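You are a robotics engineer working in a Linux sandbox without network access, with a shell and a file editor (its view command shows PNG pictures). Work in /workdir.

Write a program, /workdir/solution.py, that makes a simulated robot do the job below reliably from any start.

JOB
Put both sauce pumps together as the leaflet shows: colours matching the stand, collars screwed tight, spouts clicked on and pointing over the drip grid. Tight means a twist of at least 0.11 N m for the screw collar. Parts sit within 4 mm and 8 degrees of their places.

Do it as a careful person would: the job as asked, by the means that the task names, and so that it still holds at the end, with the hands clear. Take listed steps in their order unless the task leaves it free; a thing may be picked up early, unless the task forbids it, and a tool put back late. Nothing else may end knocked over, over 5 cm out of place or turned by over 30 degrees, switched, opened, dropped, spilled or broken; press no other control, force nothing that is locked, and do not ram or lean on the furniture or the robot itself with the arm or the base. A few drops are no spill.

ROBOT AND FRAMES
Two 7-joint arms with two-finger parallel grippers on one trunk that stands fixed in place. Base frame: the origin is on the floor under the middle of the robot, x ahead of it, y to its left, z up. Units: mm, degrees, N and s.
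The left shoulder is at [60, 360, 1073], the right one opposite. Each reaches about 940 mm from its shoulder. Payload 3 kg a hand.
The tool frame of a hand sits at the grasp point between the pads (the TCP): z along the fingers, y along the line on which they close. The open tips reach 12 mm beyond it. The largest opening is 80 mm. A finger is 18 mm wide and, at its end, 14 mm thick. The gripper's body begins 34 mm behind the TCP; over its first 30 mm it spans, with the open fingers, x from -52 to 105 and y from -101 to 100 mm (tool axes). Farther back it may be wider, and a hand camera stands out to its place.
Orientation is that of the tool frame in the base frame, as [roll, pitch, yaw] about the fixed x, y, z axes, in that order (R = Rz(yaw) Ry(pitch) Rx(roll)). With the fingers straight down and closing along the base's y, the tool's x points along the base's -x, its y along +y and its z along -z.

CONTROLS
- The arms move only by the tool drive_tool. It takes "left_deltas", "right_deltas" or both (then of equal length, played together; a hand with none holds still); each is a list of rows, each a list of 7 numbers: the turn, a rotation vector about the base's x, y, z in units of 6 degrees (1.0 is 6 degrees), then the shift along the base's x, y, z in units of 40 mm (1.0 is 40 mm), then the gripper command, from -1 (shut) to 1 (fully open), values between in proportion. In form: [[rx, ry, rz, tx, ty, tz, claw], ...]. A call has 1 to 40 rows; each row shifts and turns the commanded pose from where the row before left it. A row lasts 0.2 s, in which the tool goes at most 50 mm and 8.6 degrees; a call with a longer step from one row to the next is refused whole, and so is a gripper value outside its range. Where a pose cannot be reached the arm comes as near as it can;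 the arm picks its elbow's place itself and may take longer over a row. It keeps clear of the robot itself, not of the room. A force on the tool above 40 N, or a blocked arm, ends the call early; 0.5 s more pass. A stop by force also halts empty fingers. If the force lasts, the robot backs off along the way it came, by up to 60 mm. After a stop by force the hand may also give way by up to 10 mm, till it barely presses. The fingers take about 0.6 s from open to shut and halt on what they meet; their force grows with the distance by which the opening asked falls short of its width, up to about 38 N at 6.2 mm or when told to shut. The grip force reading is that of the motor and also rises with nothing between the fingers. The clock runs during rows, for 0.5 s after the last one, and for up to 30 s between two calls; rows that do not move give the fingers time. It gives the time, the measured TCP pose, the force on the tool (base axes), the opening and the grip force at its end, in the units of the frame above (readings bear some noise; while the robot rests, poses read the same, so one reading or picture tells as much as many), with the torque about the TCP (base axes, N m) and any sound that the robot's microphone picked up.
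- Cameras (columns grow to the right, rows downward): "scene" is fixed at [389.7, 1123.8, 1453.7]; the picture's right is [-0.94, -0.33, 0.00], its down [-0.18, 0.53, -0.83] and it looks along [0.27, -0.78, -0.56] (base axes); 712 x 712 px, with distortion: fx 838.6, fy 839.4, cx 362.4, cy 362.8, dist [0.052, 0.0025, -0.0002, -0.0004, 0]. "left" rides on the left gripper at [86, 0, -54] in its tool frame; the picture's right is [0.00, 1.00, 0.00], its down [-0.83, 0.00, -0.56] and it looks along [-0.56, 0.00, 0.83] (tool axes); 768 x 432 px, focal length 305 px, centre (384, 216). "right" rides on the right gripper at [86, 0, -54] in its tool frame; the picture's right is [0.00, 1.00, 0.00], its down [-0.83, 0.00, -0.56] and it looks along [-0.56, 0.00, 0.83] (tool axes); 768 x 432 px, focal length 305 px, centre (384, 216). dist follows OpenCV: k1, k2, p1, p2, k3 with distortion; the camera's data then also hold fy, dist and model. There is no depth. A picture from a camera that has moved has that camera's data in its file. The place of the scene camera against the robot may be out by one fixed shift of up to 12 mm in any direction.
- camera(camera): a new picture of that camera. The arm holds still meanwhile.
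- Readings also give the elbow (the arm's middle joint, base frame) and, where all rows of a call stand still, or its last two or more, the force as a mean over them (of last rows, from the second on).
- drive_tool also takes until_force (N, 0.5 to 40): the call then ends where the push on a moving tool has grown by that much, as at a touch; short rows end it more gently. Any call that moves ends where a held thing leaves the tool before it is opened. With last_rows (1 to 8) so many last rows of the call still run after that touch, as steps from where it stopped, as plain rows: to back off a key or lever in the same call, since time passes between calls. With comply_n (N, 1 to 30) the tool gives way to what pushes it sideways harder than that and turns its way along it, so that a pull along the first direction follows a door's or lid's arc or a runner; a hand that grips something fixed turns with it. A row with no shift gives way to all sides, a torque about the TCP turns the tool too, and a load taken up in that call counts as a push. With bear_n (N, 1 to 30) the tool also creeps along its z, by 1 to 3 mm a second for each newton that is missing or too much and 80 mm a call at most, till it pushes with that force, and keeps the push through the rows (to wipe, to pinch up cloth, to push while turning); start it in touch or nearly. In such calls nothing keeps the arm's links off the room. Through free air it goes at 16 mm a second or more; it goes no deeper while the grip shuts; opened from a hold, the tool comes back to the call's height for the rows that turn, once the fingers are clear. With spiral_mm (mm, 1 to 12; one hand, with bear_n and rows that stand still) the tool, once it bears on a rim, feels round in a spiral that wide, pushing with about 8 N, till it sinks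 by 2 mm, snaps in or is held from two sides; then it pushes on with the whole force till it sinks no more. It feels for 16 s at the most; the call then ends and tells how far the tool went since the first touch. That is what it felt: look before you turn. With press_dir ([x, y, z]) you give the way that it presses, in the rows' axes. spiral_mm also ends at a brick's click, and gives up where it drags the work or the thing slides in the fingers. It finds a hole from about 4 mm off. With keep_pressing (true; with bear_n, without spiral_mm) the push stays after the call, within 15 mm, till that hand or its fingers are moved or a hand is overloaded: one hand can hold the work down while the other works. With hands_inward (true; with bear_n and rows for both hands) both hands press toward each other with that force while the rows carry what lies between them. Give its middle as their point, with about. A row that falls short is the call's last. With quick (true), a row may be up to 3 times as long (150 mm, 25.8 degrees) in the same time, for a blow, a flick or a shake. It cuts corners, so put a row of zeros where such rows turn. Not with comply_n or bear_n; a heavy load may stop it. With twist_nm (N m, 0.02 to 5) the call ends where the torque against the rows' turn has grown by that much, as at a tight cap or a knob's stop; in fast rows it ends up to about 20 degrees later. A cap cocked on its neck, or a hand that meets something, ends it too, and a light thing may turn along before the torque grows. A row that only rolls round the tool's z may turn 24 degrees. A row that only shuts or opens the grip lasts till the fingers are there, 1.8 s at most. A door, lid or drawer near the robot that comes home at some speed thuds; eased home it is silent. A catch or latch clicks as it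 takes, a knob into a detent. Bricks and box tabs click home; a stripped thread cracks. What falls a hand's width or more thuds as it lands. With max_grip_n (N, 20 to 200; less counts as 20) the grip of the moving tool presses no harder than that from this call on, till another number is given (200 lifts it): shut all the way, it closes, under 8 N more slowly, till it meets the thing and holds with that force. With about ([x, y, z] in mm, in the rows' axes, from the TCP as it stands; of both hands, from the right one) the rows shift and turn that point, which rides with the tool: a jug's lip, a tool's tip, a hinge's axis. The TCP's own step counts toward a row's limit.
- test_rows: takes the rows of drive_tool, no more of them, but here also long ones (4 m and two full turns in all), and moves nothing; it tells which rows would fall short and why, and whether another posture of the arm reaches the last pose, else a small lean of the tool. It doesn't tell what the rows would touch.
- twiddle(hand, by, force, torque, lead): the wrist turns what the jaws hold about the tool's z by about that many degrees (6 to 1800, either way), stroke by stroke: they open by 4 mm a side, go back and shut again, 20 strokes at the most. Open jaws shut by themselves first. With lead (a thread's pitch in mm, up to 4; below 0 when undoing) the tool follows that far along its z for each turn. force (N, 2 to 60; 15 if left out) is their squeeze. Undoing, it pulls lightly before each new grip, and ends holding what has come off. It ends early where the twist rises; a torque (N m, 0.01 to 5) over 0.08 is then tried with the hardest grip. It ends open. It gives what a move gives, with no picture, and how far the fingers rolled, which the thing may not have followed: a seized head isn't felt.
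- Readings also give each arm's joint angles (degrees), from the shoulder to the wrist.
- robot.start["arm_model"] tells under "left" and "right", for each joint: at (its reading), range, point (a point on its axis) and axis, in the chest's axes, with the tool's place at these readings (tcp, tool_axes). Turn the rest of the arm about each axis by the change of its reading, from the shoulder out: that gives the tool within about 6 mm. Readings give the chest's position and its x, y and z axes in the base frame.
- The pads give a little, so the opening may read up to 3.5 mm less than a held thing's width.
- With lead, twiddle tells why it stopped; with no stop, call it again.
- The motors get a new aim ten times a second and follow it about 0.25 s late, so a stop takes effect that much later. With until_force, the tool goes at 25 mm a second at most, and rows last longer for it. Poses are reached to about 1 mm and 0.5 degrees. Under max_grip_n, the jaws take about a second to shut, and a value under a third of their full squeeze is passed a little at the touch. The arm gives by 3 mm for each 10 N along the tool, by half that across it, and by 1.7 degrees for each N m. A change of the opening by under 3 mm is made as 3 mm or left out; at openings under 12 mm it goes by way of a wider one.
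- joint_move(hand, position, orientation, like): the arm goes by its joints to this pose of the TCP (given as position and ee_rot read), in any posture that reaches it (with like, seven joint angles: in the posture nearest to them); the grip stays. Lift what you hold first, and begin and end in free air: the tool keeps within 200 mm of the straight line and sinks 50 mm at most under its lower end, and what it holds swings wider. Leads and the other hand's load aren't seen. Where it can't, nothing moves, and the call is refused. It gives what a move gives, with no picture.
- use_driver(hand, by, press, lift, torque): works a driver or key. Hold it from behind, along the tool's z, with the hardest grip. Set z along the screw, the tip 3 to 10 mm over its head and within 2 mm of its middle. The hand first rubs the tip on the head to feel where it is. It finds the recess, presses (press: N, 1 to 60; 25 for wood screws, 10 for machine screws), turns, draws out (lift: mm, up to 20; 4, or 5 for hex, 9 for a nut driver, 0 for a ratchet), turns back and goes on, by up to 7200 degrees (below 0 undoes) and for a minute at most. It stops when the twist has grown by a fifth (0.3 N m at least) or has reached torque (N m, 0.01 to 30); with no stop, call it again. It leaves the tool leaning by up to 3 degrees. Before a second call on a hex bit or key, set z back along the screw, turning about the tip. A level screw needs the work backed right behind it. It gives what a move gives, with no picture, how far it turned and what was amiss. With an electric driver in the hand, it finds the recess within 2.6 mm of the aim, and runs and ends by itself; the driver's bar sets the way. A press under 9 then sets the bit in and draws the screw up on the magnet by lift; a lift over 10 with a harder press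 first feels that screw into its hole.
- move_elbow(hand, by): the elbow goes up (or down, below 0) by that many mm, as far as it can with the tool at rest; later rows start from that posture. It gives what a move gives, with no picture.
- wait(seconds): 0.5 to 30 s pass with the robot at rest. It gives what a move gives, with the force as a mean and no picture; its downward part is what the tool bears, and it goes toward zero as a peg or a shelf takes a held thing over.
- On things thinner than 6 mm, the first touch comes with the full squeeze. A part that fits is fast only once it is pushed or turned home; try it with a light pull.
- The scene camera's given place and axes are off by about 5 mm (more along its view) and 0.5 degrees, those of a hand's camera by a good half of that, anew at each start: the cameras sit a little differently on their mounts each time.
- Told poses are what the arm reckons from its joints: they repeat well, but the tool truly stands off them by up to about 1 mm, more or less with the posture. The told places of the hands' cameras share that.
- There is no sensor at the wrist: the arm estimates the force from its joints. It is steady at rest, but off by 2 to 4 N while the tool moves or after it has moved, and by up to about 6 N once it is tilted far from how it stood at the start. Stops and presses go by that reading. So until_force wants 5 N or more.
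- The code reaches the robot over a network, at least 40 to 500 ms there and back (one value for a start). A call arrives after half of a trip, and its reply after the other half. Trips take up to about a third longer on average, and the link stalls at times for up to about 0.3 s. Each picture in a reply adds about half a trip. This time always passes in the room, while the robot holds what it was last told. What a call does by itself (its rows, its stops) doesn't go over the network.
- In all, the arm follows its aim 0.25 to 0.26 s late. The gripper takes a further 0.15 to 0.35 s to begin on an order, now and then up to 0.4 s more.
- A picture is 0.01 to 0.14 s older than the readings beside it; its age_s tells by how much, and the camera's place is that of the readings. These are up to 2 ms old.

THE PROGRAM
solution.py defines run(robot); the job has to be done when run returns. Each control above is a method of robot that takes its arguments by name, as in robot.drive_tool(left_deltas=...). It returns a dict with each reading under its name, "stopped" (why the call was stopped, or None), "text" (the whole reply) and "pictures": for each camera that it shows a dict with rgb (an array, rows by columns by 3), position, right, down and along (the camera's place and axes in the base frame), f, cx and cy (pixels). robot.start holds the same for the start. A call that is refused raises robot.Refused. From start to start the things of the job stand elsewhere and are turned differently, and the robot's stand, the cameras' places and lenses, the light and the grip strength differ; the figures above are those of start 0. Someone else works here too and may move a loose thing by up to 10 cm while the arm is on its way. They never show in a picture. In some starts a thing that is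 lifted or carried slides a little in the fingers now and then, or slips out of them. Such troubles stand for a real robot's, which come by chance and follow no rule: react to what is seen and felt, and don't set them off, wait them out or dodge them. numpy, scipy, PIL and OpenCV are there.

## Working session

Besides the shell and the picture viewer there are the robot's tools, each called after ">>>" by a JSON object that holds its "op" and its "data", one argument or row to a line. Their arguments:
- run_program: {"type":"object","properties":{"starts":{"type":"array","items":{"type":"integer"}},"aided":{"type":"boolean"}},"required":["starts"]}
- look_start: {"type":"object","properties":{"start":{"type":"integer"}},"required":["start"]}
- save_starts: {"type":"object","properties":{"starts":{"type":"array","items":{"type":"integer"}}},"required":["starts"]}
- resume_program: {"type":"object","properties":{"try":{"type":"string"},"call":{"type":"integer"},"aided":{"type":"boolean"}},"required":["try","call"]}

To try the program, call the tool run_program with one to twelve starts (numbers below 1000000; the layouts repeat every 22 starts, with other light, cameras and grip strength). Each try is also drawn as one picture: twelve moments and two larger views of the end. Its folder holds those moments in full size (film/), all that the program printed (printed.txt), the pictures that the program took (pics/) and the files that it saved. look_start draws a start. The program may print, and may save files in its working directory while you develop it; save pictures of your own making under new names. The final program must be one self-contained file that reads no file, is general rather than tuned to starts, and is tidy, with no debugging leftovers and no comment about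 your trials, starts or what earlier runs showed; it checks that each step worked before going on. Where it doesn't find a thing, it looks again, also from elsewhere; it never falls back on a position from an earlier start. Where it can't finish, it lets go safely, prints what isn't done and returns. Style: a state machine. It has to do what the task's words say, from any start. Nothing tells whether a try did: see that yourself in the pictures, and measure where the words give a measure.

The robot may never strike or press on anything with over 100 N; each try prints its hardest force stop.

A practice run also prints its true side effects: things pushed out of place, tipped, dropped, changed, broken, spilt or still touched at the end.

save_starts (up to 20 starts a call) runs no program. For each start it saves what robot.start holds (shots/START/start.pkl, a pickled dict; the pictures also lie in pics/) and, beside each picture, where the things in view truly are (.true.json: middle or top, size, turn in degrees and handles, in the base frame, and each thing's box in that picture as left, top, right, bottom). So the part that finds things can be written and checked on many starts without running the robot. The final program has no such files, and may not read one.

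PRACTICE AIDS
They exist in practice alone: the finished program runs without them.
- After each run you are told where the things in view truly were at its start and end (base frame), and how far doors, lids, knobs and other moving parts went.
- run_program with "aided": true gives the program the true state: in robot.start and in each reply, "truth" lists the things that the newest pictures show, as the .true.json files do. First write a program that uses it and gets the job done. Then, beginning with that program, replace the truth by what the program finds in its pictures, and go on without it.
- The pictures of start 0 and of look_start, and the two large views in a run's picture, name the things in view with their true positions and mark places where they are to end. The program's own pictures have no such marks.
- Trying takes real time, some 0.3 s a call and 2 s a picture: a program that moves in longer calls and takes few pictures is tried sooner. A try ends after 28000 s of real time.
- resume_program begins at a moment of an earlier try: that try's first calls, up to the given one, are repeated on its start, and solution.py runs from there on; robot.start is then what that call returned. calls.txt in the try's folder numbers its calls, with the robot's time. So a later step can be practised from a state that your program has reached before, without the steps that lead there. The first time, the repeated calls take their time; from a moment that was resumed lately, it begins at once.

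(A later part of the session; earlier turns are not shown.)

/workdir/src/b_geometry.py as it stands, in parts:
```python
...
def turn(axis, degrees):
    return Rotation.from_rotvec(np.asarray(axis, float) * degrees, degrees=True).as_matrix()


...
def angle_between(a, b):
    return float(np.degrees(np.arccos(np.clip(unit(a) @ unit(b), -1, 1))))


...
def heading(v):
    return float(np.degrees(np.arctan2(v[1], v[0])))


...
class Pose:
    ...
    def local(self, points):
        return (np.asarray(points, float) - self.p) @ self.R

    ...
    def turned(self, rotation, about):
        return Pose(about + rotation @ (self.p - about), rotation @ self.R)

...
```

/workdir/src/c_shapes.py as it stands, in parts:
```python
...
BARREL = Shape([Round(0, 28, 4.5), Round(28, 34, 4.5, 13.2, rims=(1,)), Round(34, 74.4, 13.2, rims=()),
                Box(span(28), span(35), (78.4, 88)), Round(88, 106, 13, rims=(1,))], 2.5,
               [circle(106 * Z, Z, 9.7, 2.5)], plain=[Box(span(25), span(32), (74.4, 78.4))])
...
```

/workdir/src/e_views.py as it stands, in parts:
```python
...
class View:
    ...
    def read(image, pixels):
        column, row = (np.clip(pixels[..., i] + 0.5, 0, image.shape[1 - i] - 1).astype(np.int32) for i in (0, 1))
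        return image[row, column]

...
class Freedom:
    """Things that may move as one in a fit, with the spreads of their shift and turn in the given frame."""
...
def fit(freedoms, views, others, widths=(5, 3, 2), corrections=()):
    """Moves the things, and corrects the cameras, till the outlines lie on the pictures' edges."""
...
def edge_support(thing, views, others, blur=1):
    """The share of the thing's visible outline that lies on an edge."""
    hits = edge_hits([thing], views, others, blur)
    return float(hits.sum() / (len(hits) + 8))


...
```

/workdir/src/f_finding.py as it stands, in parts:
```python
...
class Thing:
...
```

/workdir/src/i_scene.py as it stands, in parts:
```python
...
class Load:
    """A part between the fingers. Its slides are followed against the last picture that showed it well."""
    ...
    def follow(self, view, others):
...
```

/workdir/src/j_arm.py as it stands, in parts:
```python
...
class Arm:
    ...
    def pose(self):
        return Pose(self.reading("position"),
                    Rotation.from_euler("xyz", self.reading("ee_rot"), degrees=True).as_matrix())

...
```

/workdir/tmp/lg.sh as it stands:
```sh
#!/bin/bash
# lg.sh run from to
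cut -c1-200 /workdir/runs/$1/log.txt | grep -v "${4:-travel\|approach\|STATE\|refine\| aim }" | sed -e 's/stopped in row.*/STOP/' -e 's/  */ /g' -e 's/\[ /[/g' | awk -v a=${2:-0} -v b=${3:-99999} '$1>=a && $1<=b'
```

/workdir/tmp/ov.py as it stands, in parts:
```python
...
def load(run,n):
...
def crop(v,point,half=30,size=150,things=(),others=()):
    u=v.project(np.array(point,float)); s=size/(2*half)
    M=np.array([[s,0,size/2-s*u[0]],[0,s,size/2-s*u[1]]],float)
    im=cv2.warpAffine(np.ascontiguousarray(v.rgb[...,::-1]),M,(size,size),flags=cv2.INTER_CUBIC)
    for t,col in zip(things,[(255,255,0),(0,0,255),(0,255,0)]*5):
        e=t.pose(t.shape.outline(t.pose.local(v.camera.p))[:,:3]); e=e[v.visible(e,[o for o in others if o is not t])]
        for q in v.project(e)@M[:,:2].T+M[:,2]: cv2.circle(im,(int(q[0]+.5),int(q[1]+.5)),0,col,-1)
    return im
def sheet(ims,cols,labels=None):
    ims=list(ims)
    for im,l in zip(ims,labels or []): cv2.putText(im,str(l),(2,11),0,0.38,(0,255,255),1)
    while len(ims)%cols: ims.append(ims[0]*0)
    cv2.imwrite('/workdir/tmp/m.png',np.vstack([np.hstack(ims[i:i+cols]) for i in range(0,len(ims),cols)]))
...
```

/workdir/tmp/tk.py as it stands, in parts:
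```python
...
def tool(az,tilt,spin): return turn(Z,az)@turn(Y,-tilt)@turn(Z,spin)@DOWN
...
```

>>> {"op": "run_program", "data": {
  "starts": [220,221,222,223,224,225,226,227,228,229,230,231]
}}

```text
start 220: the program ran to its end; ended at 970 s after 509 calls; force stops 0; side effects: none; picture: runs/024_start220/film.png
truly, at the start (base frame, mm): pump stand middle [677.0, 211.0, 765.0], turned 101.0 degrees; sesame oil jar middle [821.0, 635.0, 793.0], turned 16.0 degrees; pump barrel middle [946.0, 377.0, 793.0], turned -170.0 degrees; valve ball middle [736.0, 668.0, 755.0], turned -139.0 degrees; pump spring middle [613.0, 457.0, 765.0], turned -152.0 degrees; pump plunger middle [691.0, 356.0, 771.0], turned 12.0 degrees; soy sauce jar middle [805.0, -214.0, 793.0], turned 118.0 degrees; pump barrel middle [834.0, 16.0, 767.0], turned -149.0 degrees; valve ball middle [686.0, -29.0, 755.0], turned -99.0 degrees; pump spring middle [693.0, -74.0, 765.0], turned -87.0 degrees; pump plunger middle [715.0, -145.0, 779.0], turned -141.0 degrees; screw collar middle [669.0, 421.0, 757.0], turned 70.0 degrees; sesame oil spout middle [725.0, 564.0, 759.0], turned -44.0 degrees; screw collar middle [690.0, 34.0, 757.0], turned -37.0 degrees; soy sauce spout middle [673.0, -241.0, 759.0], turned 4.0 degrees; pump rack middle [751.0, -85.0, 782.0], turned -95.0 degrees
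truly, at the end (base frame, mm): pump stand middle [677.0, 211.0, 765.0], turned 101.0 degrees; sesame oil jar middle [666.0, 162.0, 793.0], turned 99.0 degrees; pump barrel middle [649.0, 252.0, 813.0], turned 99.0 degrees; pump plunger middle [667.0, 162.0, 876.0], turned -96.0 degrees; soy sauce jar middle [649.0, 252.0, 793.0], turned 98.0 degrees; pump barrel middle [666.0, 162.0, 813.0], turned 99.0 degrees; pump plunger middle [649.0, 253.0, 876.0], turned -26.0 degrees; screw collar middle [666.0, 162.0, 861.0], turned -168.0 degrees; sesame oil spout middle [694.0, 165.0, 908.0], turned 100.0 degrees; screw collar middle [649.0, 252.0, 861.0], turned 34.0 degrees; soy sauce spout middle [677.0, 259.0, 907.0], turned 98.0 degrees
Both pumps are put together.

start 221: the program ran to its end; ended at 973 s after 516 calls; force stops 0; side effects: none; picture: runs/024_start221/film.png
truly, at the start (base frame, mm): pump stand middle [716.0, 214.0, 765.0], turned -90.0 degrees; sesame oil jar middle [900.0, 660.0, 793.0], turned 94.0 degrees; pump barrel middle [863.0, 377.0, 793.0], turned 128.0 degrees; valve ball middle [666.0, 671.0, 755.0], turned -73.0 degrees; pump spring middle [794.0, 415.0, 765.0], turned -51.0 degrees; pump plunger middle [731.0, 576.0, 779.0], turned 178.0 degrees; soy sauce jar middle [842.0, -123.0, 793.0], turned -34.0 degrees; pump barrel middle [944.0, -195.0, 793.0], turned -23.0 degrees; valve ball middle [725.0, -92.0, 755.0], turned 27.0 degrees; pump spring middle [782.0, -209.0, 765.0], turned 114.0 degrees; pump plunger middle [775.0, -136.0, 779.0], turned 180.0 degrees; screw collar middle [653.0, 546.0, 757.0], turned 177.0 degrees; sesame oil spout middle [718.0, 384.0, 756.0], turned -112.0 degrees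; screw collar middle [611.0, -31.0, 757.0], turned 54.0 degrees; soy sauce spout middle [764.0, -40.0, 759.0], turned 80.0 degrees; pump rack middle [765.0, -84.0, 782.0], turned -90.0 degrees
truly, at the end (base frame, mm): pump stand middle [716.0, 214.0, 765.0], turned -90.0 degrees; sesame oil jar middle [735.0, 260.0, 793.0], turned 89.0 degrees; pump barrel middle [735.0, 261.0, 813.0], turned -90.0 degrees; pump plunger middle [733.0, 260.0, 876.0], turned 143.0 degrees; soy sauce jar middle [737.0, 168.0, 793.0], turned -92.0 degrees; pump barrel middle [736.0, 168.0, 813.0], turned 89.0 degrees; pump plunger middle [735.0, 168.0, 876.0], turned -164.0 degrees; screw collar middle [735.0, 261.0, 861.0], turned -94.0 degrees; sesame oil spout middle [705.0, 259.0, 907.0], turned -89.0 degrees; screw collar middle [736.0, 168.0, 861.0], turned 167.0 degrees; soy sauce spout middle [708.0, 168.0, 908.0], turned -90.0 degrees
Both pumps are put together.

start 222: the program ran to its end; ended at 1024 s after 558 calls; force stops 0; side effects: none; picture: runs/024_start222/film.png
truly, at the start (base frame, mm): pump stand middle [685.0, 230.0, 765.0], turned 104.0 degrees; sesame oil jar middle [906.0, 657.0, 793.0], turned -145.0 degrees; pump barrel middle [896.0, 360.0, 793.0], turned -104.0 degrees; valve ball middle [790.0, 444.0, 755.0], turned -21.0 degrees; pump spring middle [699.0, 493.0, 765.0], turned -11.0 degrees; pump plunger middle [725.0, 404.0, 779.0], turned 149.0 degrees; soy sauce jar middle [847.0, -235.0, 793.0], turned 28.0 degrees; pump barrel middle [847.0, 49.0, 766.0], turned -22.0 degrees; valve ball middle [771.0, -54.0, 755.0], turned 73.0 degrees; pump spring middle [776.0, -143.0, 765.0], turned 132.0 degrees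; pump plunger middle [725.0, -25.0, 779.0], turned 127.0 degrees; screw collar middle [629.0, 449.0, 757.0], turned -46.0 degrees; sesame oil spout middle [829.0, 515.0, 759.0], turned 36.0 degrees; screw collar middle [669.0, 3.0, 757.0], turned 147.0 degrees; soy sauce spout middle [642.0, -231.0, 753.0], turned -164.0 degrees
truly, at the end (base frame, mm): pump stand middle [685.0, 230.0, 765.0], turned 104.0 degrees; sesame oil jar middle [677.0, 181.0, 793.0], turned -78.0 degrees; pump barrel middle [676.0, 182.0, 813.0], turned -78.0 degrees; pump plunger middle [677.0, 182.0, 876.0], turned -62.0 degrees; soy sauce jar middle [654.0, 271.0, 793.0], turned 102.0 degrees; pump barrel middle [653.0, 270.0, 813.0], turned -77.0 degrees; pump plunger middle [654.0, 270.0, 876.0], turned 103.0 degrees; screw collar middle [653.0, 270.0, 861.0], turned 67.0 degrees; sesame oil spout middle [705.0, 189.0, 907.0], turned 103.0 degrees; screw collar middle [676.0, 182.0, 861.0], turned 122.0 degrees; soy sauce spout middle [681.0, 276.0, 908.0], turned 103.0 degrees
Setback: the barrel slipped out of the fingers
Both pumps are put together.

start 223: the program ran to its end; ended at 984 s after 542 calls; force stops 0; side effects: none; picture: runs/024_start223/film.png
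truly, at the start (base frame, mm): pump stand middle [760.0, 269.0, 765.0], turned 170.0 degrees; sesame oil jar middle [847.0, 660.0, 793.0], turned -122.0 degrees; pump barrel middle [822.0, 418.0, 767.0], turned -2.0 degrees; valve ball middle [708.0, 459.0, 755.0], turned 74.0 degrees; pump spring middle [585.0, 437.0, 757.0], turned 11.0 degrees; pump plunger middle [677.0, 406.0, 779.0], turned 81.0 degrees; soy sauce jar middle [920.0, -168.0, 792.0], turned 41.0 degrees; pump barrel middle [826.0, 97.0, 767.0], turned 164.0 degrees; valve ball middle [596.0, -52.0, 755.0], turned -180.0 degrees; pump spring middle [756.0, 28.0, 765.0], turned -116.0 degrees; pump plunger middle [761.0, 111.0, 779.0], turned 109.0 degrees; screw collar middle [615.0, 592.0, 757.0], turned -51.0 degrees; sesame oil spout middle [679.0, 561.0, 759.0], turned 163.0 degrees; screw collar middle [649.0, 26.0, 757.0], turned 74.0 degrees; soy sauce spout middle [684.0, -159.0, 759.0], turned -107.0 degrees; pump rack middle [750.0, -28.0, 782.0], turned -93.0 degrees
truly, at the end (base frame, mm): pump stand middle [760.0, 269.0, 765.0], turned 170.0 degrees; sesame oil jar middle [802.0, 242.0, 793.0], turned 168.0 degrees; pump barrel middle [802.0, 241.0, 813.0], turned -12.0 degrees; pump plunger middle [803.0, 242.0, 876.0], turned 75.0 degrees; soy sauce jar middle [711.0, 258.0, 793.0], turned -11.0 degrees; pump barrel middle [711.0, 258.0, 813.0], turned -11.0 degrees; pump plunger middle [710.0, 259.0, 876.0], turned -142.0 degrees; screw collar middle [802.0, 241.0, 861.0], turned -66.0 degrees; sesame oil spout middle [809.0, 269.0, 908.0], turned 168.0 degrees; screw collar middle [711.0, 258.0, 861.0], turned -22.0 degrees; soy sauce spout middle [714.0, 287.0, 908.0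], turned 169.0 degrees
Both pumps are put together.

start 224: the program ran to its end; ended at 638 s after 420 calls; force stops 0; side effects: none; picture: runs/024_start224/film.png
truly, at the start (base frame, mm): pump stand middle [715.0, 203.0, 765.0], turned 179.0 degrees; sesame oil jar middle [821.0, 557.0, 793.0], turned 147.0 degrees; pump barrel middle [849.0, 376.0, 766.0], turned -170.0 degrees; valve ball middle [607.0, 613.0, 755.0], turned -37.0 degrees; pump spring middle [692.0, 687.0, 748.0], turned -178.0 degrees; pump plunger middle [608.0, 504.0, 779.0], turned 127.0 degrees; soy sauce jar middle [919.0, -270.0, 789.0], turned 127.0 degrees; pump barrel middle [818.0, -39.0, 767.0], turned -105.0 degrees; valve ball middle [653.0, -177.0, 755.0], turned -172.0 degrees; pump spring middle [629.0, 10.0, 765.0], turned 23.0 degrees; pump plunger middle [712.0, -51.0, 779.0], turned 36.0 degrees; screw collar middle [708.0, 531.0, 757.0], turned 121.0 degrees; sesame oil spout middle [641.0, 369.0, 756.0], turned -116.0 degrees; screw collar middle [783.0, -139.0, 757.0], turned 103.0 degrees; soy sauce spout middle [713.0, 32.0, 753.0], turned -54.0 degrees; pump rack middle [771.0, -108.0, 782.0], turned -81.0 degrees
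truly, at the end (base frame, mm): pump stand middle [715.0, 203.0, 765.0], turned 179.0 degrees; sesame oil jar middle [759.0, 183.0, 793.0], turned 179.0 degrees; pump barrel middle [1029.0, 159.0, 780.0], turned -135.0 degrees; valve ball middle [607.0, 613.0, 755.0], turned -37.0 degrees; pump spring middle [692.0, 687.0, 748.0], turned -178.0 degrees; pump plunger middle [608.0, 504.0, 779.0], turned 127.0 degrees; soy sauce jar middle [669.0, 183.0, 793.0], turned 180.0 degrees; pump barrel middle [760.0, 184.0, 813.0], turned -1.0 degrees; valve ball middle [653.0, -177.0, 755.0], turned -172.0 degrees; pump spring middle [629.0, 10.0, 765.0], turned 23.0 degrees; pump plunger middle [712.0, -51.0, 779.0], turned 36.0 degrees; screw collar middle [708.0, 531.0, 757.0], turned 121.0 degrees; sesame oil spout middle [641.0, 369.0, 756.0], turned -116.0 degrees; screw collar middle [783.0, -139.0, 757.0], turned 103.0 degrees; soy sauce spout middle [713.0, 32.0, 753.0], turned -54.0 degrees
Setback: the barrel is not clearly seen in its place
Setback: the barrel is not clearly seen in its place
Setback: the barrel is not in its place
Setback: no barrel is to be found on the table; one may sit on the pump
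Setback: the barrel is not clearly seen in its place
Setback: the barrel is not clearly seen in its place
Setback: the barrel is not in its place
Setback: no barrel is to be found on the table; one may sit on the pump
Setback: the barrel is not clearly seen in its place
Setback: the barrel is not clearly seen in its place
Setback: the barrel is not in its place
Setback: the barrel can't be taken where it lies
Setback: no barrel is to be found on the table; one may sit on the pump
Not done: barrel (soy sauce pump), ball (sesame oil pump), ball (soy sauce pump), spring (sesame oil pump), spring (soy sauce pump), plunger (sesame oil pump), plunger (soy sauce pump), collar (sesame oil pump), collar (soy sauce pump), sesame oil spout (sesame oil pump), soy sauce spout (soy sauce pump)

start 225: the program ran to its end; ended at 1155 s after 603 calls; force stops 0; side effects: none; picture: runs/024_start225/film.png
truly, at the start (base frame, mm): pump stand middle [749.0, 163.0, 765.0], turned 146.0 degrees; sesame oil jar middle [952.0, 540.0, 789.0], turned 166.0 degrees; pump barrel middle [809.0, 337.0, 767.0], turned -6.0 degrees; valve ball middle [621.0, 540.0, 755.0], turned 149.0 degrees; pump spring middle [748.0, 419.0, 765.0], turned 107.0 degrees; pump plunger middle [786.0, 440.0, 779.0], turned -85.0 degrees; soy sauce jar middle [857.0, -329.0, 789.0], turned -64.0 degrees; pump barrel middle [812.0, -33.0, 767.0], turned 17.0 degrees; valve ball middle [771.0, -110.0, 755.0], turned 160.0 degrees; pump spring middle [602.0, -134.0, 765.0], turned 180.0 degrees; pump plunger middle [736.0, 33.0, 747.0], turned 5.0 degrees; screw collar middle [635.0, 358.0, 757.0], turned 45.0 degrees; sesame oil spout middle [638.0, 603.0, 759.0], turned -96.0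 degrees; screw collar middle [592.0, -17.0, 754.0], turned -165.0 degrees; soy sauce spout middle [696.0, -183.0, 759.0], turned 37.0 degrees; pump rack middle [753.0, 458.0, 782.0], turned -91.0 degrees
truly, at the end (base frame, mm): pump stand middle [749.0, 163.0, 765.0], turned 146.0 degrees; sesame oil jar middle [777.0, 121.0, 793.0], turned 146.0 degrees; pump barrel middle [700.0, 173.0, 813.0], turned -36.0 degrees; pump plunger middle [778.0, 123.0, 876.0], turned 41.0 degrees; soy sauce jar middle [700.0, 172.0, 793.0], turned -36.0 degrees; pump barrel middle [777.0, 122.0, 813.0], turned -34.0 degrees; pump plunger middle [700.0, 174.0, 876.0], turned 110.0 degrees; screw collar middle [777.0, 122.0, 861.0], turned -168.0 degrees; sesame oil spout middle [794.0, 146.0, 908.0], turned 144.0 degrees; screw collar middle [700.0, 173.0, 861.0], turned -89.0 degrees; soy sauce spout middle [715.0, 198.0, 907.0], turned 146.0 degrees
Setback: the sesame oil jar did not go in
Setback: the sesame oil jar did not go in
Both pumps are put together.

start 226: the program ran to its end; ended at 1241 s after 619 calls; force stops 0; side effects: none; picture: runs/024_start226/film.png
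truly, at the start (base frame, mm): pump stand middle [787.0, 174.0, 765.0], turned 87.0 degrees; sesame oil jar middle [907.0, 595.0, 793.0], turned -11.0 degrees; pump barrel middle [833.0, 413.0, 774.0], turned -64.0 degrees; valve ball middle [637.0, 365.0, 755.0], turned 154.0 degrees; pump spring middle [616.0, 480.0, 765.0], turned 109.0 degrees; pump plunger middle [618.0, 305.0, 771.0], turned 55.0 degrees; soy sauce jar middle [884.0, -311.0, 790.0], turned 140.0 degrees; pump barrel middle [864.0, -17.0, 767.0], turned 5.0 degrees; valve ball middle [634.0, 4.0, 755.0], turned -82.0 degrees; pump spring middle [739.0, -252.0, 765.0], turned -27.0 degrees; pump plunger middle [605.0, -174.0, 779.0], turned -79.0 degrees; screw collar middle [759.0, 331.0, 755.0], turned 178.0 degrees; sesame oil spout middle [714.0, 591.0, 759.0], turned -18.0 degrees; screw collar middle [719.0, -65.0, 757.0], turned -3.0 degrees; soy sauce spout middle [690.0, 15.0, 759.0], turned -143.0 degrees; pump rack middle [751.0, -136.0, 782.0], turned -90.0 degrees
truly, at the end (base frame, mm): pump stand middle [787.0, 174.0, 765.0], turned 87.0 degrees; sesame oil jar middle [765.0, 130.0, 793.0], turned -94.0 degrees; pump barrel middle [765.0, 130.0, 813.0], turned -93.0 degrees; pump plunger middle [766.0, 130.0, 876.0], turned -26.0 degrees; soy sauce jar middle [770.0, 222.0, 793.0], turned 86.0 degrees; pump barrel middle [770.0, 221.0, 813.0], turned -94.0 degrees; pump plunger middle [771.0, 222.0, 876.0], turned 162.0 degrees; screw collar middle [770.0, 221.0, 861.0], turned 134.0 degrees; sesame oil spout middle [794.0, 129.0, 908.0], turned 86.0 degrees; screw collar middle [765.0, 130.0, 861.0], turned -123.0 degrees; soy sauce spout middle [799.0, 220.0, 908.0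], turned 86.0 degrees
Setback: the soy sauce jar is no longer where it was
Setback: the barrel is no longer where it was
Setback: the spring did not go in
Both pumps are put together.

start 227: the program ran to its end; ended at 1313 s after 708 calls; force stops 0; side effects: none; picture: runs/024_start227/film.png
truly, at the start (base frame, mm): pump stand middle [737.0, 153.0, 765.0], turned 176.0 degrees; sesame oil jar middle [840.0, 337.0, 790.0], turned -66.0 degrees; pump barrel middle [847.0, 558.0, 767.0], turned -60.0 degrees; valve ball middle [589.0, 477.0, 755.0], turned 42.0 degrees; pump spring middle [754.0, 550.0, 765.0], turned 161.0 degrees; pump plunger middle [625.0, 462.0, 779.0], turned -23.0 degrees; soy sauce jar middle [819.0, -269.0, 789.0], turned -83.0 degrees; pump barrel middle [839.0, -129.0, 767.0], turned 66.0 degrees; valve ball middle [712.0, -115.0, 755.0], turned -72.0 degrees; pump spring middle [740.0, 36.0, 765.0], turned -137.0 degrees; pump plunger middle [696.0, 36.0, 779.0], turned 170.0 degrees; screw collar middle [615.0, 358.0, 755.0], turned -122.0 degrees; sesame oil spout middle [713.0, 478.0, 759.0], turned -173.0 degrees; screw collar middle [589.0, 49.0, 754.0], turned 7.0 degrees; soy sauce spout middle [660.0, -89.0, 759.0], turned -1.0 degrees; pump rack middle [758.0, -95.0, 782.0], turned -90.0 degrees
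truly, at the end (base frame, mm): pump stand middle [737.0, 153.0, 765.0], turned 176.0 degrees; sesame oil jar middle [781.0, 130.0, 793.0], turned 173.0 degrees; pump barrel middle [689.0, 136.0, 813.0], turned -5.0 degrees; pump plunger middle [782.0, 132.0, 876.0], turned -24.0 degrees; soy sauce jar middle [689.0, 137.0, 793.0], turned -6.0 degrees; pump barrel middle [781.0, 131.0, 813.0], turned -7.0 degrees; pump plunger middle [689.0, 137.0, 876.0], turned -24.0 degrees; screw collar middle [781.0, 131.0, 861.0], turned 9.0 degrees; sesame oil spout middle [785.0, 159.0, 908.0], turned 174.0 degrees; screw collar middle [689.0, 136.0, 861.0], turned -162.0 degrees; soy sauce spout middle [692.0, 165.0, 908.0], turned 174.0 degrees; pump rack middle [733.0, 510.0, 782.0], turned -91.0 degrees
Setback: the left arm was stopped on its way
Setback: the sesame oil jar slipped out of the fingers
Setback: the sesame oil jar did not go in
Setback: the sesame oil jar did not go in
Setback: the sesame oil jar did not go in
Setback: the barrel slipped out of the fingers
Both pumps are put together.

start 228: the program ran to its end; ended at 1304 s after 652 calls; force stops 0; side effects: none; picture: runs/024_start228/film.png
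truly, at the start (base frame, mm): pump stand middle [735.0, 157.0, 765.0], turned -165.0 degrees; sesame oil jar middle [819.0, 461.0, 793.0], turned -35.0 degrees; pump barrel middle [911.0, 295.0, 793.0], turned 1.0 degrees; valve ball middle [586.0, 481.0, 747.0], turned 134.0 degrees; pump spring middle [651.0, 443.0, 765.0], turned -108.0 degrees; pump plunger middle [707.0, 554.0, 779.0], turned 99.0 degrees; soy sauce jar middle [853.0, -326.0, 790.0], turned -127.0 degrees; pump barrel middle [793.0, -19.0, 766.0], turned -29.0 degrees; valve ball middle [679.0, -290.0, 755.0], turned 148.0 degrees; pump spring middle [774.0, -125.0, 765.0], turned 115.0 degrees; pump plunger middle [589.0, -202.0, 779.0], turned -76.0 degrees; screw collar middle [588.0, 381.0, 756.0], turned -109.0 degrees; sesame oil spout middle [632.0, 319.0, 759.0], turned 77.0 degrees; screw collar middle [627.0, -80.0, 757.0], turned 80.0 degrees; soy sauce spout middle [702.0, -5.0, 756.0], turned 50.0 degrees; pump rack middle [755.0, -151.0, 782.0], turned -93.0 degrees
truly, at the end (base frame, mm): pump stand middle [735.0, 156.0, 765.0], turned -165.0 degrees; sesame oil jar middle [784.0, 149.0, 793.0], turned -168.0 degrees; pump barrel middle [784.0, 148.0, 813.0], turned 12.0 degrees; pump plunger middle [694.0, 127.0, 876.0], turned 100.0 degrees; soy sauce jar middle [695.0, 126.0, 793.0], turned -167.0 degrees; pump barrel middle [694.0, 126.0, 813.0], turned 13.0 degrees; pump plunger middle [784.0, 149.0, 876.0], turned 158.0 degrees; screw collar middle [694.0, 126.0, 861.0], turned -110.0 degrees; sesame oil spout middle [778.0, 176.0, 908.0], turned -165.0 degrees; screw collar middle [784.0, 148.0, 862.0], turned -173.0 degrees; soy sauce spout middle [686.0, 154.0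, 907.0], turned -165.0 degrees
Setback: the right arm was stopped on its way
Setback: the soy sauce jar slipped out of the fingers
Setback: the soy sauce jar was not gripped as planned
Setback: the barrel was not gripped as planned
Setback: the spring is no longer where it was
Setback: there is no room for the planned grip
Setback: the plunger slipped out of the fingers
Setback: the left arm finds no free way
Both pumps are put together.

start 229: the program ran to its end; ended at 972 s after 556 calls; force stops 0; side effects: none; picture: runs/024_start229/film.png
truly, at the start (base frame, mm): pump stand middle [726.0, 208.0, 765.0], turned 173.0 degrees; sesame oil jar middle [842.0, 599.0, 793.0], turned 99.0 degrees; pump barrel middle [812.0, 408.0, 793.0], turned 5.0 degrees; valve ball middle [754.0, 456.0, 755.0], turned -15.0 degrees; pump spring middle [609.0, 538.0, 765.0], turned 103.0 degrees; pump plunger middle [579.0, 627.0, 747.0], turned -106.0 degrees; soy sauce jar middle [921.0, -237.0, 793.0], turned -53.0 degrees; pump barrel middle [874.0, -101.0, 767.0], turned -28.0 degrees; valve ball middle [626.0, 27.0, 755.0], turned 108.0 degrees; pump spring middle [646.0, -81.0, 765.0], turned 158.0 degrees; pump plunger middle [747.0, -179.0, 779.0], turned 5.0 degrees; screw collar middle [658.0, 491.0, 757.0], turned -10.0 degrees; sesame oil spout middle [711.0, 580.0, 759.0], turned -108.0 degrees; screw collar middle [785.0, -255.0, 755.0], turned -55.0 degrees; soy sauce spout middle [697.0, -13.0, 759.0], turned -157.0 degrees; pump rack middle [787.0, -101.0, 782.0], turned -90.0 degrees
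truly, at the end (base frame, mm): pump stand middle [726.0, 208.0, 765.0], turned 173.0 degrees; sesame oil jar middle [769.0, 182.0, 793.0], turned 171.0 degrees; pump barrel middle [769.0, 182.0, 813.0], turned -9.0 degrees; pump plunger middle [678.0, 194.0, 876.0], turned 78.0 degrees; soy sauce jar middle [678.0, 193.0, 793.0], turned -9.0 degrees; pump barrel middle [678.0, 193.0, 813.0], turned -8.0 degrees; pump plunger middle [770.0, 183.0, 876.0], turned -2.0 degrees; screw collar middle [769.0, 182.0, 861.0], turned 25.0 degrees; sesame oil spout middle [773.0, 211.0, 907.0], turned 173.0 degrees; screw collar middle [678.0, 193.0, 861.0], turned 78.0 degrees; soy sauce spout middle [682.0, 222.0, 907.0], turned 172.0 degrees
Setback: the plunger did not go in
Setback: the plunger did not go in
Both pumps are put together.

start 230: the program ran to its end; ended at 1060 s after 578 calls; force stops 0; side effects: none; picture: runs/024_start230/film.png
truly, at the start (base frame, mm): pump stand middle [760.0, 217.0, 765.0], turned -7.0 degrees; sesame oil jar middle [890.0, 385.0, 793.0], turned -14.0 degrees; pump barrel middle [807.0, 664.0, 766.0], turned -146.0 degrees; valve ball middle [737.0, 304.0, 747.0], turned -111.0 degrees; pump spring middle [669.0, 463.0, 765.0], turned -38.0 degrees; pump plunger middle [781.0, 510.0, 779.0], turned -136.0 degrees; soy sauce jar middle [885.0, -190.0, 793.0], turned -88.0 degrees; pump barrel middle [899.0, -269.0, 793.0], turned -82.0 degrees; valve ball middle [705.0, 45.0, 747.0], turned -155.0 degrees; pump spring middle [741.0, -241.0, 765.0], turned 33.0 degrees; pump plunger middle [677.0, -253.0, 779.0], turned 65.0 degrees; screw collar middle [610.0, 422.0, 757.0], turned -110.0 degrees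; sesame oil spout middle [689.0, 575.0, 759.0], turned 6.0 degrees; screw collar middle [624.0, -122.0, 757.0], turned -12.0 degrees; soy sauce spout middle [636.0, 59.0, 754.0], turned -153.0 degrees; pump rack middle [746.0, 528.0, 782.0], turned -90.0 degrees
truly, at the end (base frame, mm): pump stand middle [760.0, 217.0, 765.0], turned -7.0 degrees; sesame oil jar middle [717.0, 243.0, 793.0], turned -8.0 degrees; pump barrel middle [807.0, 231.0, 813.0], turned -9.0 degrees; pump plunger middle [716.0, 242.0, 876.0], turned 164.0 degrees; soy sauce jar middle [808.0, 231.0, 793.0], turned 171.0 degrees; pump barrel middle [716.0, 243.0, 813.0], turned -8.0 degrees; pump plunger middle [806.0, 231.0, 876.0], turned -54.0 degrees; screw collar middle [716.0, 243.0, 861.0], turned 12.0 degrees; sesame oil spout middle [713.0, 213.0, 907.0], turned -6.0 degrees; screw collar middle [807.0, 231.0, 861.0], turned 5.0 degrees; soy sauce spout middle [802.0, 204.0, 908.0], turned -8.0 degrees; pump rack middle [746.0, 528.0, 782.0], turned -90.0 degrees
Setback: the barrel was not gripped as planned
Both pumps are put together.

start 231: the program ran to its end; ended at 990 s after 544 calls; force stops 0; side effects: none; picture: runs/024_start231/film.png
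truly, at the start (base frame, mm): pump stand middle [753.0, 199.0, 765.0], turned -162.0 degrees; sesame oil jar middle [855.0, 674.0, 793.0], turned 44.0 degrees; pump barrel middle [881.0, 377.0, 793.0], turned 121.0 degrees; valve ball middle [754.0, 336.0, 747.0], turned 51.0 degrees; pump spring middle [632.0, 507.0, 765.0], turned -15.0 degrees; pump plunger middle [622.0, 461.0, 779.0], turned -169.0 degrees; soy sauce jar middle [826.0, -95.0, 793.0], turned 125.0 degrees; pump barrel middle [818.0, -268.0, 793.0], turned -17.0 degrees; valve ball middle [624.0, 33.0, 755.0], turned -41.0 degrees; pump spring middle [770.0, -15.0, 765.0], turned -26.0 degrees; pump plunger middle [746.0, 92.0, 747.0], turned -69.0 degrees; screw collar middle [719.0, 563.0, 757.0], turned 95.0 degrees; sesame oil spout middle [599.0, 610.0, 753.0], turned 68.0 degrees; screw collar middle [624.0, -39.0, 757.0], turned 81.0 degrees; soy sauce spout middle [687.0, -217.0, 759.0], turned 74.0 degrees; pump rack middle [758.0, -95.0, 782.0], turned -90.0 degrees
truly, at the end (base frame, mm): pump stand middle [753.0, 199.0, 765.0], turned -162.0 degrees; sesame oil jar middle [803.0, 195.0, 793.0], turned 16.0 degrees; pump barrel middle [802.0, 195.0, 813.0], turned 17.0 degrees; pump plunger middle [801.0, 196.0, 876.0], turned -28.0 degrees; soy sauce jar middle [715.0, 166.0, 793.0], turned -164.0 degrees; pump barrel middle [715.0, 166.0, 813.0], turned 15.0 degrees; pump plunger middle [714.0, 167.0, 876.0], turned -68.0 degrees; screw collar middle [802.0, 195.0, 861.0], turned -180.0 degrees; sesame oil spout middle [792.0, 222.0, 908.0], turned -163.0 degrees; screw collar middle [715.0, 166.0, 862.0], turned -47.0 degrees; soy sauce spout middle [705.0, 194.0, 907.0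], turned -162.0 degrees
Setback: the soy sauce jar did not go in
Both pumps are put together.
```

```bash
cd /workdir
bash tmp/lg.sh 024_start224 190 420 "STATE\|approach" | cut -c1-170 | tail -60
```

```text
310 #194 travel left [752.2 307.8 1004.9] 865.00 [6. 29.2 -2.1 87.2 1. 63.6 -86.3] 2.15 None
312 #196 travel left [742.2 677.8 1004.9] 865.00 [-24.4 42.3 -1.1 65.6 0.7 72.1 -115.4] 1.03 None
314 #198 travel left [782.2 477.8 1004.9] 865.00 [-16.2 37.4 9.7 74.5 -6.4 68.5 -186.2] 2.69 None
316 #200 travel left [782.2 207.8 1004.9] 865.00 [8.5 38.6 5.1 72. -3.6 69.5 -166.1] 1.68 None
316 #201 hint barrel [1039.3 182.3 793.5] 0.40 0.08
316 #201 hint barrel [1037.1 164.7 775.4] 0.52 0.11
316 #201 hint barrel [1038.3 182.5 792.2] 0.39 0.12
316 #201 plan barrel@[818.6 -39.2 767.8] T73.0 right 1.86 [0. 0. 104.6] 45.00 27.96 False 41.00 None
322 #202 travel left [430. 650. 1030.] 865.00 [-30. -10.5 -8. 137. -1.7 53.3 -6.7] 1.66 None
325 #203 travel right [805.5 -86.8 900. ] 865.00 [17. 49.2 -0.4 74.2 33.6 45.8 -79.2] 1.44 None
325 #204 -> barrel@[818.4 -39.6 767.8] T73.0 0.73 1.00 <78>
328 #206 -> barrel@[818.3 -39.6 767.8] T73.0 0.62 1.00 <79>
334 #210 closed 24.30 26
334 #211 load barrel@[817.7 -39.3 767.5] T73.0 24.30 <80>
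337 #214 refused 3 [16.5 47.9 -0.1 73.9 32.7 47.8 -78.4] [46. 59.9 -9.5 50.7 -34.2 40.6 -115. ]
341 #216 travel right [759.5 184. 986.1] 881.59 [45.9 59.8 -9.3 50.8 -34.5 40.7 -115. ] 0.30 None
342 #218 load barrel@[759.5 184.7 918.1] T0.2 24.30 <81>
342 #218 track [713.9 202.4 740. ] 179.92 49 0.88
345 #220 load barrel@[760.3 183.4 844.8] T0.5 24.30 <82>
345 #220 track [714.3 202.7 740.5] 179.86 92 0.88
347 #222 load barrel@[760.7 183.3 827.4] T0.3 24.30 <83>
347 #222 track [714.4 203.3 740.4] 179.34 75 0.89
350 #224 touch [759.4 184.2 865.1] [-2. -1.2 1.6]
351 #225 touch [759.4 183.9 865.1] [-2.2 -0.8 1.8]
351 #225 inserted 0.11 [-2.2 -0.8 1.8] STOP
358 #229 travel right [430. -650. 1030.] 865.00 [-29.8 -10.7 -8.1 137.1 -1.8 53.2 -6.7] 1.81 None
361 #230 travel left [751.4 181.7 952.2] 865.00 [15.3 35.9 -1.2 84.4 0.7 59.8 29.1] 0.30 None
365 #232 travel left [755.7 191.6 952.2] 865.00 [13.3 36.3 0.4 83.6 -0.4 60.1 -46. ] 2.05 None
365 #233 track [714.7 203.7 740.5] 179.55 1255 0.73
365 #233 inspect barrel@[761.1 184.5 813.3] T1.1 0.72 [-1.5 -0.7 19.8] 0.35 <84> <85>
365 #233 SETBACK no barrel is to be found on the table; one may sit on the pump
367 #234 travel left [666.5 192.5 952.1] 865.00 [11.9 21.1 3.8 108.3 -1.8 50.4 -58.5] 1.94 None
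369 #236 travel left [659.9 184.1 952.1] 865.00 [15. 20.6 1.4 109. -0.5 50.5 16.7] 0.81 None
369 #237 track [715.4 203.3 740.6] 179.49 1725 0.68
369 #237 inspect barrel@[669.2 183.5 818. ] T0.5 0.42 [0.5 0.1 24.4] -0.13 <86> <87>
369 #237 SETBACK the barrel is not clearly seen in its place
371 #238 travel left [660.7 183.9 952.2] 865.00 [15. 20.7 1.4 108.7 -0.5 50.6 16.5] 0.81 None
373 #240 travel left [667.3 192.3 952.2] 865.00 [12. 21.5 3.7 107.6 -1.6 51.1 -58.7] 1.84 None
378 #242 travel left [667.1 175.3 952.2] 865.00 [16.3 22.1 0.7 106.5 -0.3 51.4 92.2] 2.77 None
378 #243 track [715.6 203.1 740.4] 179.35 2575 0.65
378 #243 inspect barrel@[670.2 186. 813. ] T1.6 0.40 [-1.6 -3.6 19.6] -0.07 <88> <89> <90>
378 #243 SETBACK the barrel is not clearly seen in its place
380 #244 travel left [667.1 175.4 952. ] 865.00 [16.3 22.1 0.7 106.5 -0.3 51.4 92.1] 2.79 None
382 #246 travel left [660.7 184. 952. ] 865.00 [12.3 20.6 4.3 109. -2. 50.3 17.5] 2.07 None
385 #248 travel left [667.4 192.4 952. ] 865.00 [10.9 21.6 4.9 107.4 -2.3 51.3 -58.2] 3.02 None
388 #250 travel left [677.2 188.2 952. ] 865.00 [16.2 23.1 -0.6 105. 0. 51.9 -134.3] 1.15 None
388 #251 track [715.8 203. 740.5] 179.41 3268 0.64
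388 #251 inspect barrel@[669.4 186.3 813.1] T2.1 0.40 [0.9 -4.6 19.6] 0.48 <91> <92> <93> <94>
388 #251 SETBACK the barrel is not in its place
390 #252 travel left [723.7 237.6 932.8] 865.00 [6.2 30.4 5. 96.5 -3.1 53.3 -122.9] 0.91 None
392 #254 travel left [735.7 145.5 932.8] 865.00 [7.2 37. 13.2 86.6 -9.6 57.4 -187.3] 0.52 None
396 #256 travel left [631.6 249.9 932.8] 865.00 [19.7 15.8 -9. 119.7 3.4 44.7 -51.3] 1.84 None
399 #258 travel left [595.9 164.1 932.8] 865.00 [14.5 14. 5.7 122.3 -1.9 43.5 36.4] 2.19 None
402 #260 travel left [430. 650. 1030.] 865.00 [-30.4 -10.2 -7.3 136.6 -1.6 53.7 -6.8] 1.21 None
405 #261 travel right [608.3 105.2 995.8] 865.00 [38.3 34.6 2.7 79.8 -1.8 65.7 41.4] 0.60 None
410 #264 travel right [608.3 -94.8 995.8] 865.00 [29.2 14.7 -3.6 110.7 1. 54.6 25.1] 0.28 None
411 #266 travel right [608.3 -294.8 995.8] 865.00 [22.7 5.9 -16.2 123.1 2.1 51. 5.6] 2.85 None
414 #268 travel right [758.3 -244.8 995.8] 865.00 [10.5 32.2 -1.4 83.5 1. 64.3 9. ] 0.33 None
416 #270 travel right [728.3 5.2 995.8] 865.00 [27.2 45.4 2.3 61.7 -1.9 73.1 29.4] 1.20 None
419 #272 travel right [688.3 85.2 995.8] 865.00 [62.7 61. -57.4 54.6 47.7 84.2 109.3] 0.30 None
```

```bash
cd /workdir && bash tmp/lg.sh 024_start224 0 275 "STATE\|approach\|travel\|found\|track" | cut -c1-150 | tail -32; grep -n "STATE\|heard" runs/024_start224/log.txt | awk '$1 ~ /:(1[6-9]|2[0-9])[0-9]$/' | head -20
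```

```text
138 #77 -> soy sauce jar@[919.9 -270.1 789.2] T10.3 0.49 1.00 <31>
144 #81 closed 55.90 56
144 #82 load soy sauce jar@[919.8 -270.1 788.8] T10.6 55.90 <32>
150 #86 load soy sauce jar@[670.5 182.1 909.7] T0.2 55.90 <33>
153 #88 load soy sauce jar@[668.9 183.1 863.8] T0.2 55.90 <34>
155 #90 load soy sauce jar@[669.7 182.8 846.2] T0.1 55.90 <35>
159 #92 touch [669.4 159.4 827.9] [-0.1 1.2 0.7]
161 #93 touch [670.2 158.2 827.4] [-0.5 0.7 0.8]
161 #93 inserted -0.95 [-0.5 0.7 0.8] STOP
174 #102 inspect soy sauce jar@[670. 183.7 793.3] T0.4 0.80 [-1.4 -0.1 7.1] 179.72 <36> <37>
174 #102 plan barrel@[850.2 377.2 766. ] T75.0 left 1.79 [0. 0. 104.6] 45.00 30.99 False 41.00 None
177 #104 -> barrel@[849.3 376.2 766. ] T75.0 0.75 1.00 <38>
179 #106 -> barrel@[849.3 376.1 766. ] T75.0 0.67 0.95 <39>
185 #110 closed 24.30 26
185 #111 load barrel@[850.2 375.3 766. ] T75.0 24.30 <40>
196 #117 follow 0.73 0.25 0.31 [0.56, 0.56, 0.67] [6.2 -0.1 -2.5] [-0.1 -5.3 -0.4]
196 #117 SLID
196 #117 load barrel@[768.7 184.2 915.3] T5.2 24.30 <41>
202 #120 follow 0.67 0.49 0.53 [0.6, 0.61, 0.64] [0.2 -0. -15. ] [-0. -0.1 0.1]
202 #120 load barrel@[764.1 184.6 857.7] T0.6 24.30 <42>
205 #123 follow 0.67 0.16 0.14 [0.62, 0.6, 0.53] [-1.6 0.1 -13.6] [0. 0.6 0.2]
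205 #123 SLID
205 #123 load barrel@[762.5 184.6 838.8] T0.4 24.30 <43>
208 #125 touch [760.8 182.4 882.1] [1.9 0.3 0.8]
210 #126 touch [761.1 183. 882.1] [1.6 0.7 0.3]
210 #126 inserted 0.56 [1.6 0.7 0.3] STOP
220 #134 inspect barrel@[759.2 183.3 811.9] T2.7 0.45 [3.1 0.9 18.9] 0.79 <44> <45>
220 #134 SETBACK the barrel is not clearly seen in its place
226 #140 inspect barrel@[760.8 184.7 810.7] T1.1 0.44 [-1.4 -2.2 17.5] 0.51 <46> <47> <48>
226 #140 SETBACK the barrel is not clearly seen in its place
241 #148 inspect barrel@[760.9 183.6 811.4] T1.4 0.44 [-1.7 0.2 18.6] 0.62 <49> <50> <51> <52>
241 #148 SETBACK the barrel is not in its place
96:164 #96 STATE choose soy sauce jar
97:164 #96 STATE inspect soy sauce jar
103:174 #102 STATE advance soy sauce jar
104:174 #102 STATE choose barrel
106:174 #102 STATE pick barrel
115:188 #113 STATE fit_part barrel
136:213 #129 STATE choose barrel
137:213 #129 STATE inspect barrel
143:220 #134 STATE recover barrel
144:220 #134 STATE choose barrel
145:220 #134 STATE inspect barrel
152:226 #140 STATE recover barrel
153:226 #140 STATE choose barrel
154:226 #140 STATE inspect barrel
162:241 #148 STATE recover barrel
163:241 #148 STATE choose barrel
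164:241 #148 STATE search barrel
```

```bash
cd /workdir && sed -n 110,136p runs/024_start224/log.txt | cut -c1-160; cat > tmp/x13.py <<'E'
exec(open('/workdir/tmp/ov.py').read())
ims=[cv2.resize(cv2.imread(f'/workdir/runs/024_start224/ov/{n:03d}.jpg'),(512,288),interpolation=cv2.INTER_AREA) for n in (40,41,42,43,44,45)]
sheet(ims,3,[40,41,42,43,44,45])
E
python tmp/x13.py
```

```text
181 #107   approach [-0.2  0.7  0.2] [ 2.6 -1.3  1.1] None
182 #108   approach [ 0.4  0.7 -0. ] [ 1.4 -1.9  0.7] None
184 #109   approach [ 0.1 -0.8  0.2] [ 1.3 -1.5  0.9] None
185 #110 closed 24.30 26
185 #111 load barrel@[850.2 375.3 766. ] T75.0 24.30 <40>
188 #113 STATE fit_part barrel
195 #115   travel left [762.2 183.3 977.1] 871.86 [  41.9   30.3  -30.4  114.9   -7.2   -5.  -152.3] 7.16 None
196 #117 follow 0.73 0.25 0.31 [0.56, 0.56, 0.67] [ 6.2 -0.1 -2.5] [-0.1 -5.3 -0.4]
196 #117 SLID
196 #117 load barrel@[768.7 184.2 915.3] T5.2 24.30 <41>
196 #117 track [715.5 202.6 740.3] -179.59 64 0.70
200 #118   approach [ 0.9  0.  13.2] [ 2.  -0.1  0.8] stopped in row 13 (left hand): the force on the tool changed by as much as was asked; the commanded pose n
202 #119   approach [ 1.3  0.8 12.7] [1.6 0.3 0.6] stopped in row 2 (left hand): the force on the tool changed by as much as was asked; the commanded pose now l
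202 #120 follow 0.67 0.49 0.53 [0.6, 0.61, 0.64] [  0.2  -0.  -15. ] [-0.  -0.1  0.1]
202 #120 load barrel@[764.1 184.6 857.7] T0.6 24.30 <42>
202 #120 track [715.9 202.5 740. ] -179.79 123 0.59
204 #121   approach [ 0.9  0.8 29.5] [ 1.1 -0.4 -0.6] stopped in row 3 (left hand): the force on the tool changed by as much as was asked; the commanded pose no
205 #122   approach [ 0.7  0.7 26.4] [ 1.2  0.2 -0.3] stopped in row 3 (left hand): the force on the tool changed by as much as was asked; the commanded pose no
205 #123 follow 0.67 0.16 0.14 [0.62, 0.6, 0.53] [ -1.6   0.1 -13.6] [0.  0.6 0.2]
205 #123 SLID
205 #123 load barrel@[762.5 184.6 838.8] T0.4 24.30 <43>
205 #123 track [714.3 202.6 739.9] -179.94 122 0.53
207 #124   approach [-0.1 -0.3  0.8] [3.5 0.2 2.5] None
208 #125   touch [760.8 182.4 882.1] [1.9 0.3 0.8]
210 #126   touch [761.1 183.  882.1] [1.6 0.7 0.3]
210 #126 inserted 0.56 [1.6 0.7 0.3] stopped in row 2 (left hand): the force on the tool changed by as much as was asked; the commanded pose now lies on the row
213 #129 STATE choose barrel
```

View /workdir/tmp/m.png

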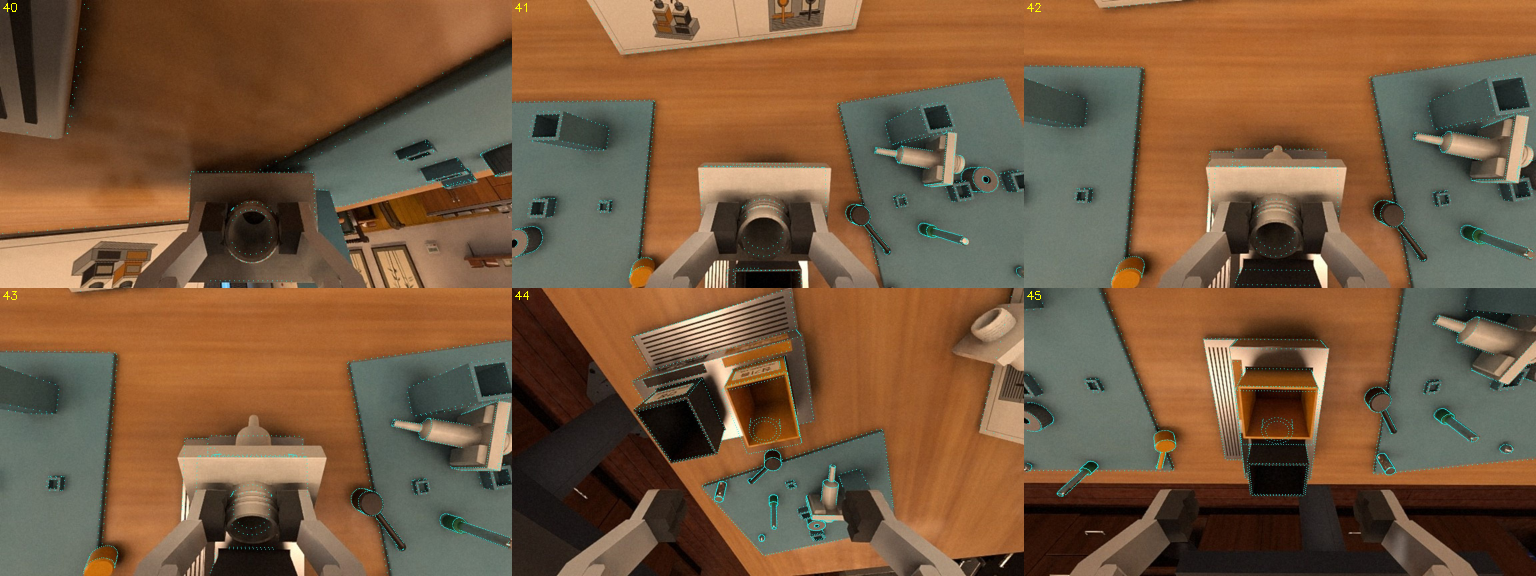

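```bash
cd /workdir && cat > tmp/x14.py <<'E'
exec(open('/workdir/tmp/ov.py').read())
run='024_start224'
v0,t0=load(run,40)
L=Load.__new__(Load); L.part=t0[-1]; L.held=L.seen=v0.held; L.reference=None
L.follow(v0,t0[:-1]); print(L.support)
ims=[];lab=[]
np.set_printoptions(precision=2)
for n in (41,42,43):
    v,th=load(run,n); pose=v.tool@L.seen; closing=v.tool.R[:,1]; piv=pose.local(v.tool.p)*Z
    pivot=Pose(piv,turn(Z,heading(closing@pose.R)-90))
    res=[]
    for a in range(-60,61,4):
        t=Thing(BARREL,pose.turned(turn(closing,a),pose(piv))); s0=edge_support(t,[v],th[:-1])
        fit([Freedom([t],(2,.3,2,.3,1.5,2),t.pose@pivot)],[v],th[:-1],(8,5,4,3,2,2)); res.append((edge_support(t,[v],th[:-1]),a,s0,t))
    print(n,' '.join(f'{a}:{s0:.2f}/{s:.2f}' for s,a,s0,t in res if s>.5 or s0>.35))
    s,a,_,t=max(res,key=lambda r:r[0]); print(a,t.pose(piv)-pose(piv),angle_between(t.pose.axis,Z))
    ims+=[crop(v,v.tool.p-22*Z,130,390,[t])]; lab.append(f'{n} {a} {s:.2f}')
sheet(ims,3,lab)
E
python tmp/x14.py
```

```text
0.737959448595235
41 -44:0.37/0.42 -40:0.47/0.56 -36:0.45/0.52 -32:0.44/0.48 -28:0.38/0.45 0:0.27/0.53 4:0.24/0.63 8:0.53/0.57 12:0.38/0.48 16:0.46/0.77 20:0.42/0.47 24:0.38/0.44
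16 [-2.13  0.08 -2.3 ] 20.819303972292285
42 -48:0.39/0.50 -44:0.39/0.48 -40:0.41/0.58 -36:0.29/0.51 -32:0.39/0.50 -28:0.41/0.51 0:0.22/0.62 4:0.20/0.62 8:0.36/0.58 12:0.34/0.56 32:0.34/0.54 36:0.28/0.52
4 [ 1.22 -0.12  3.82] 0.4266192143802623
43 -60:0.42/0.43 -56:0.43/0.50 -52:0.39/0.47 -48:0.45/0.49 -44:0.40/0.46 -32:0.42/0.52 -28:0.45/0.52 -4:0.33/0.50 0:0.30/0.51 4:0.26/0.63 8:0.25/0.62 12:0.18/0.55 24:0.37/0.34 40:0.34/0.51 44:0.33/0.50
4 [0.5  0.32 1.94] 1.4084579870985576
```

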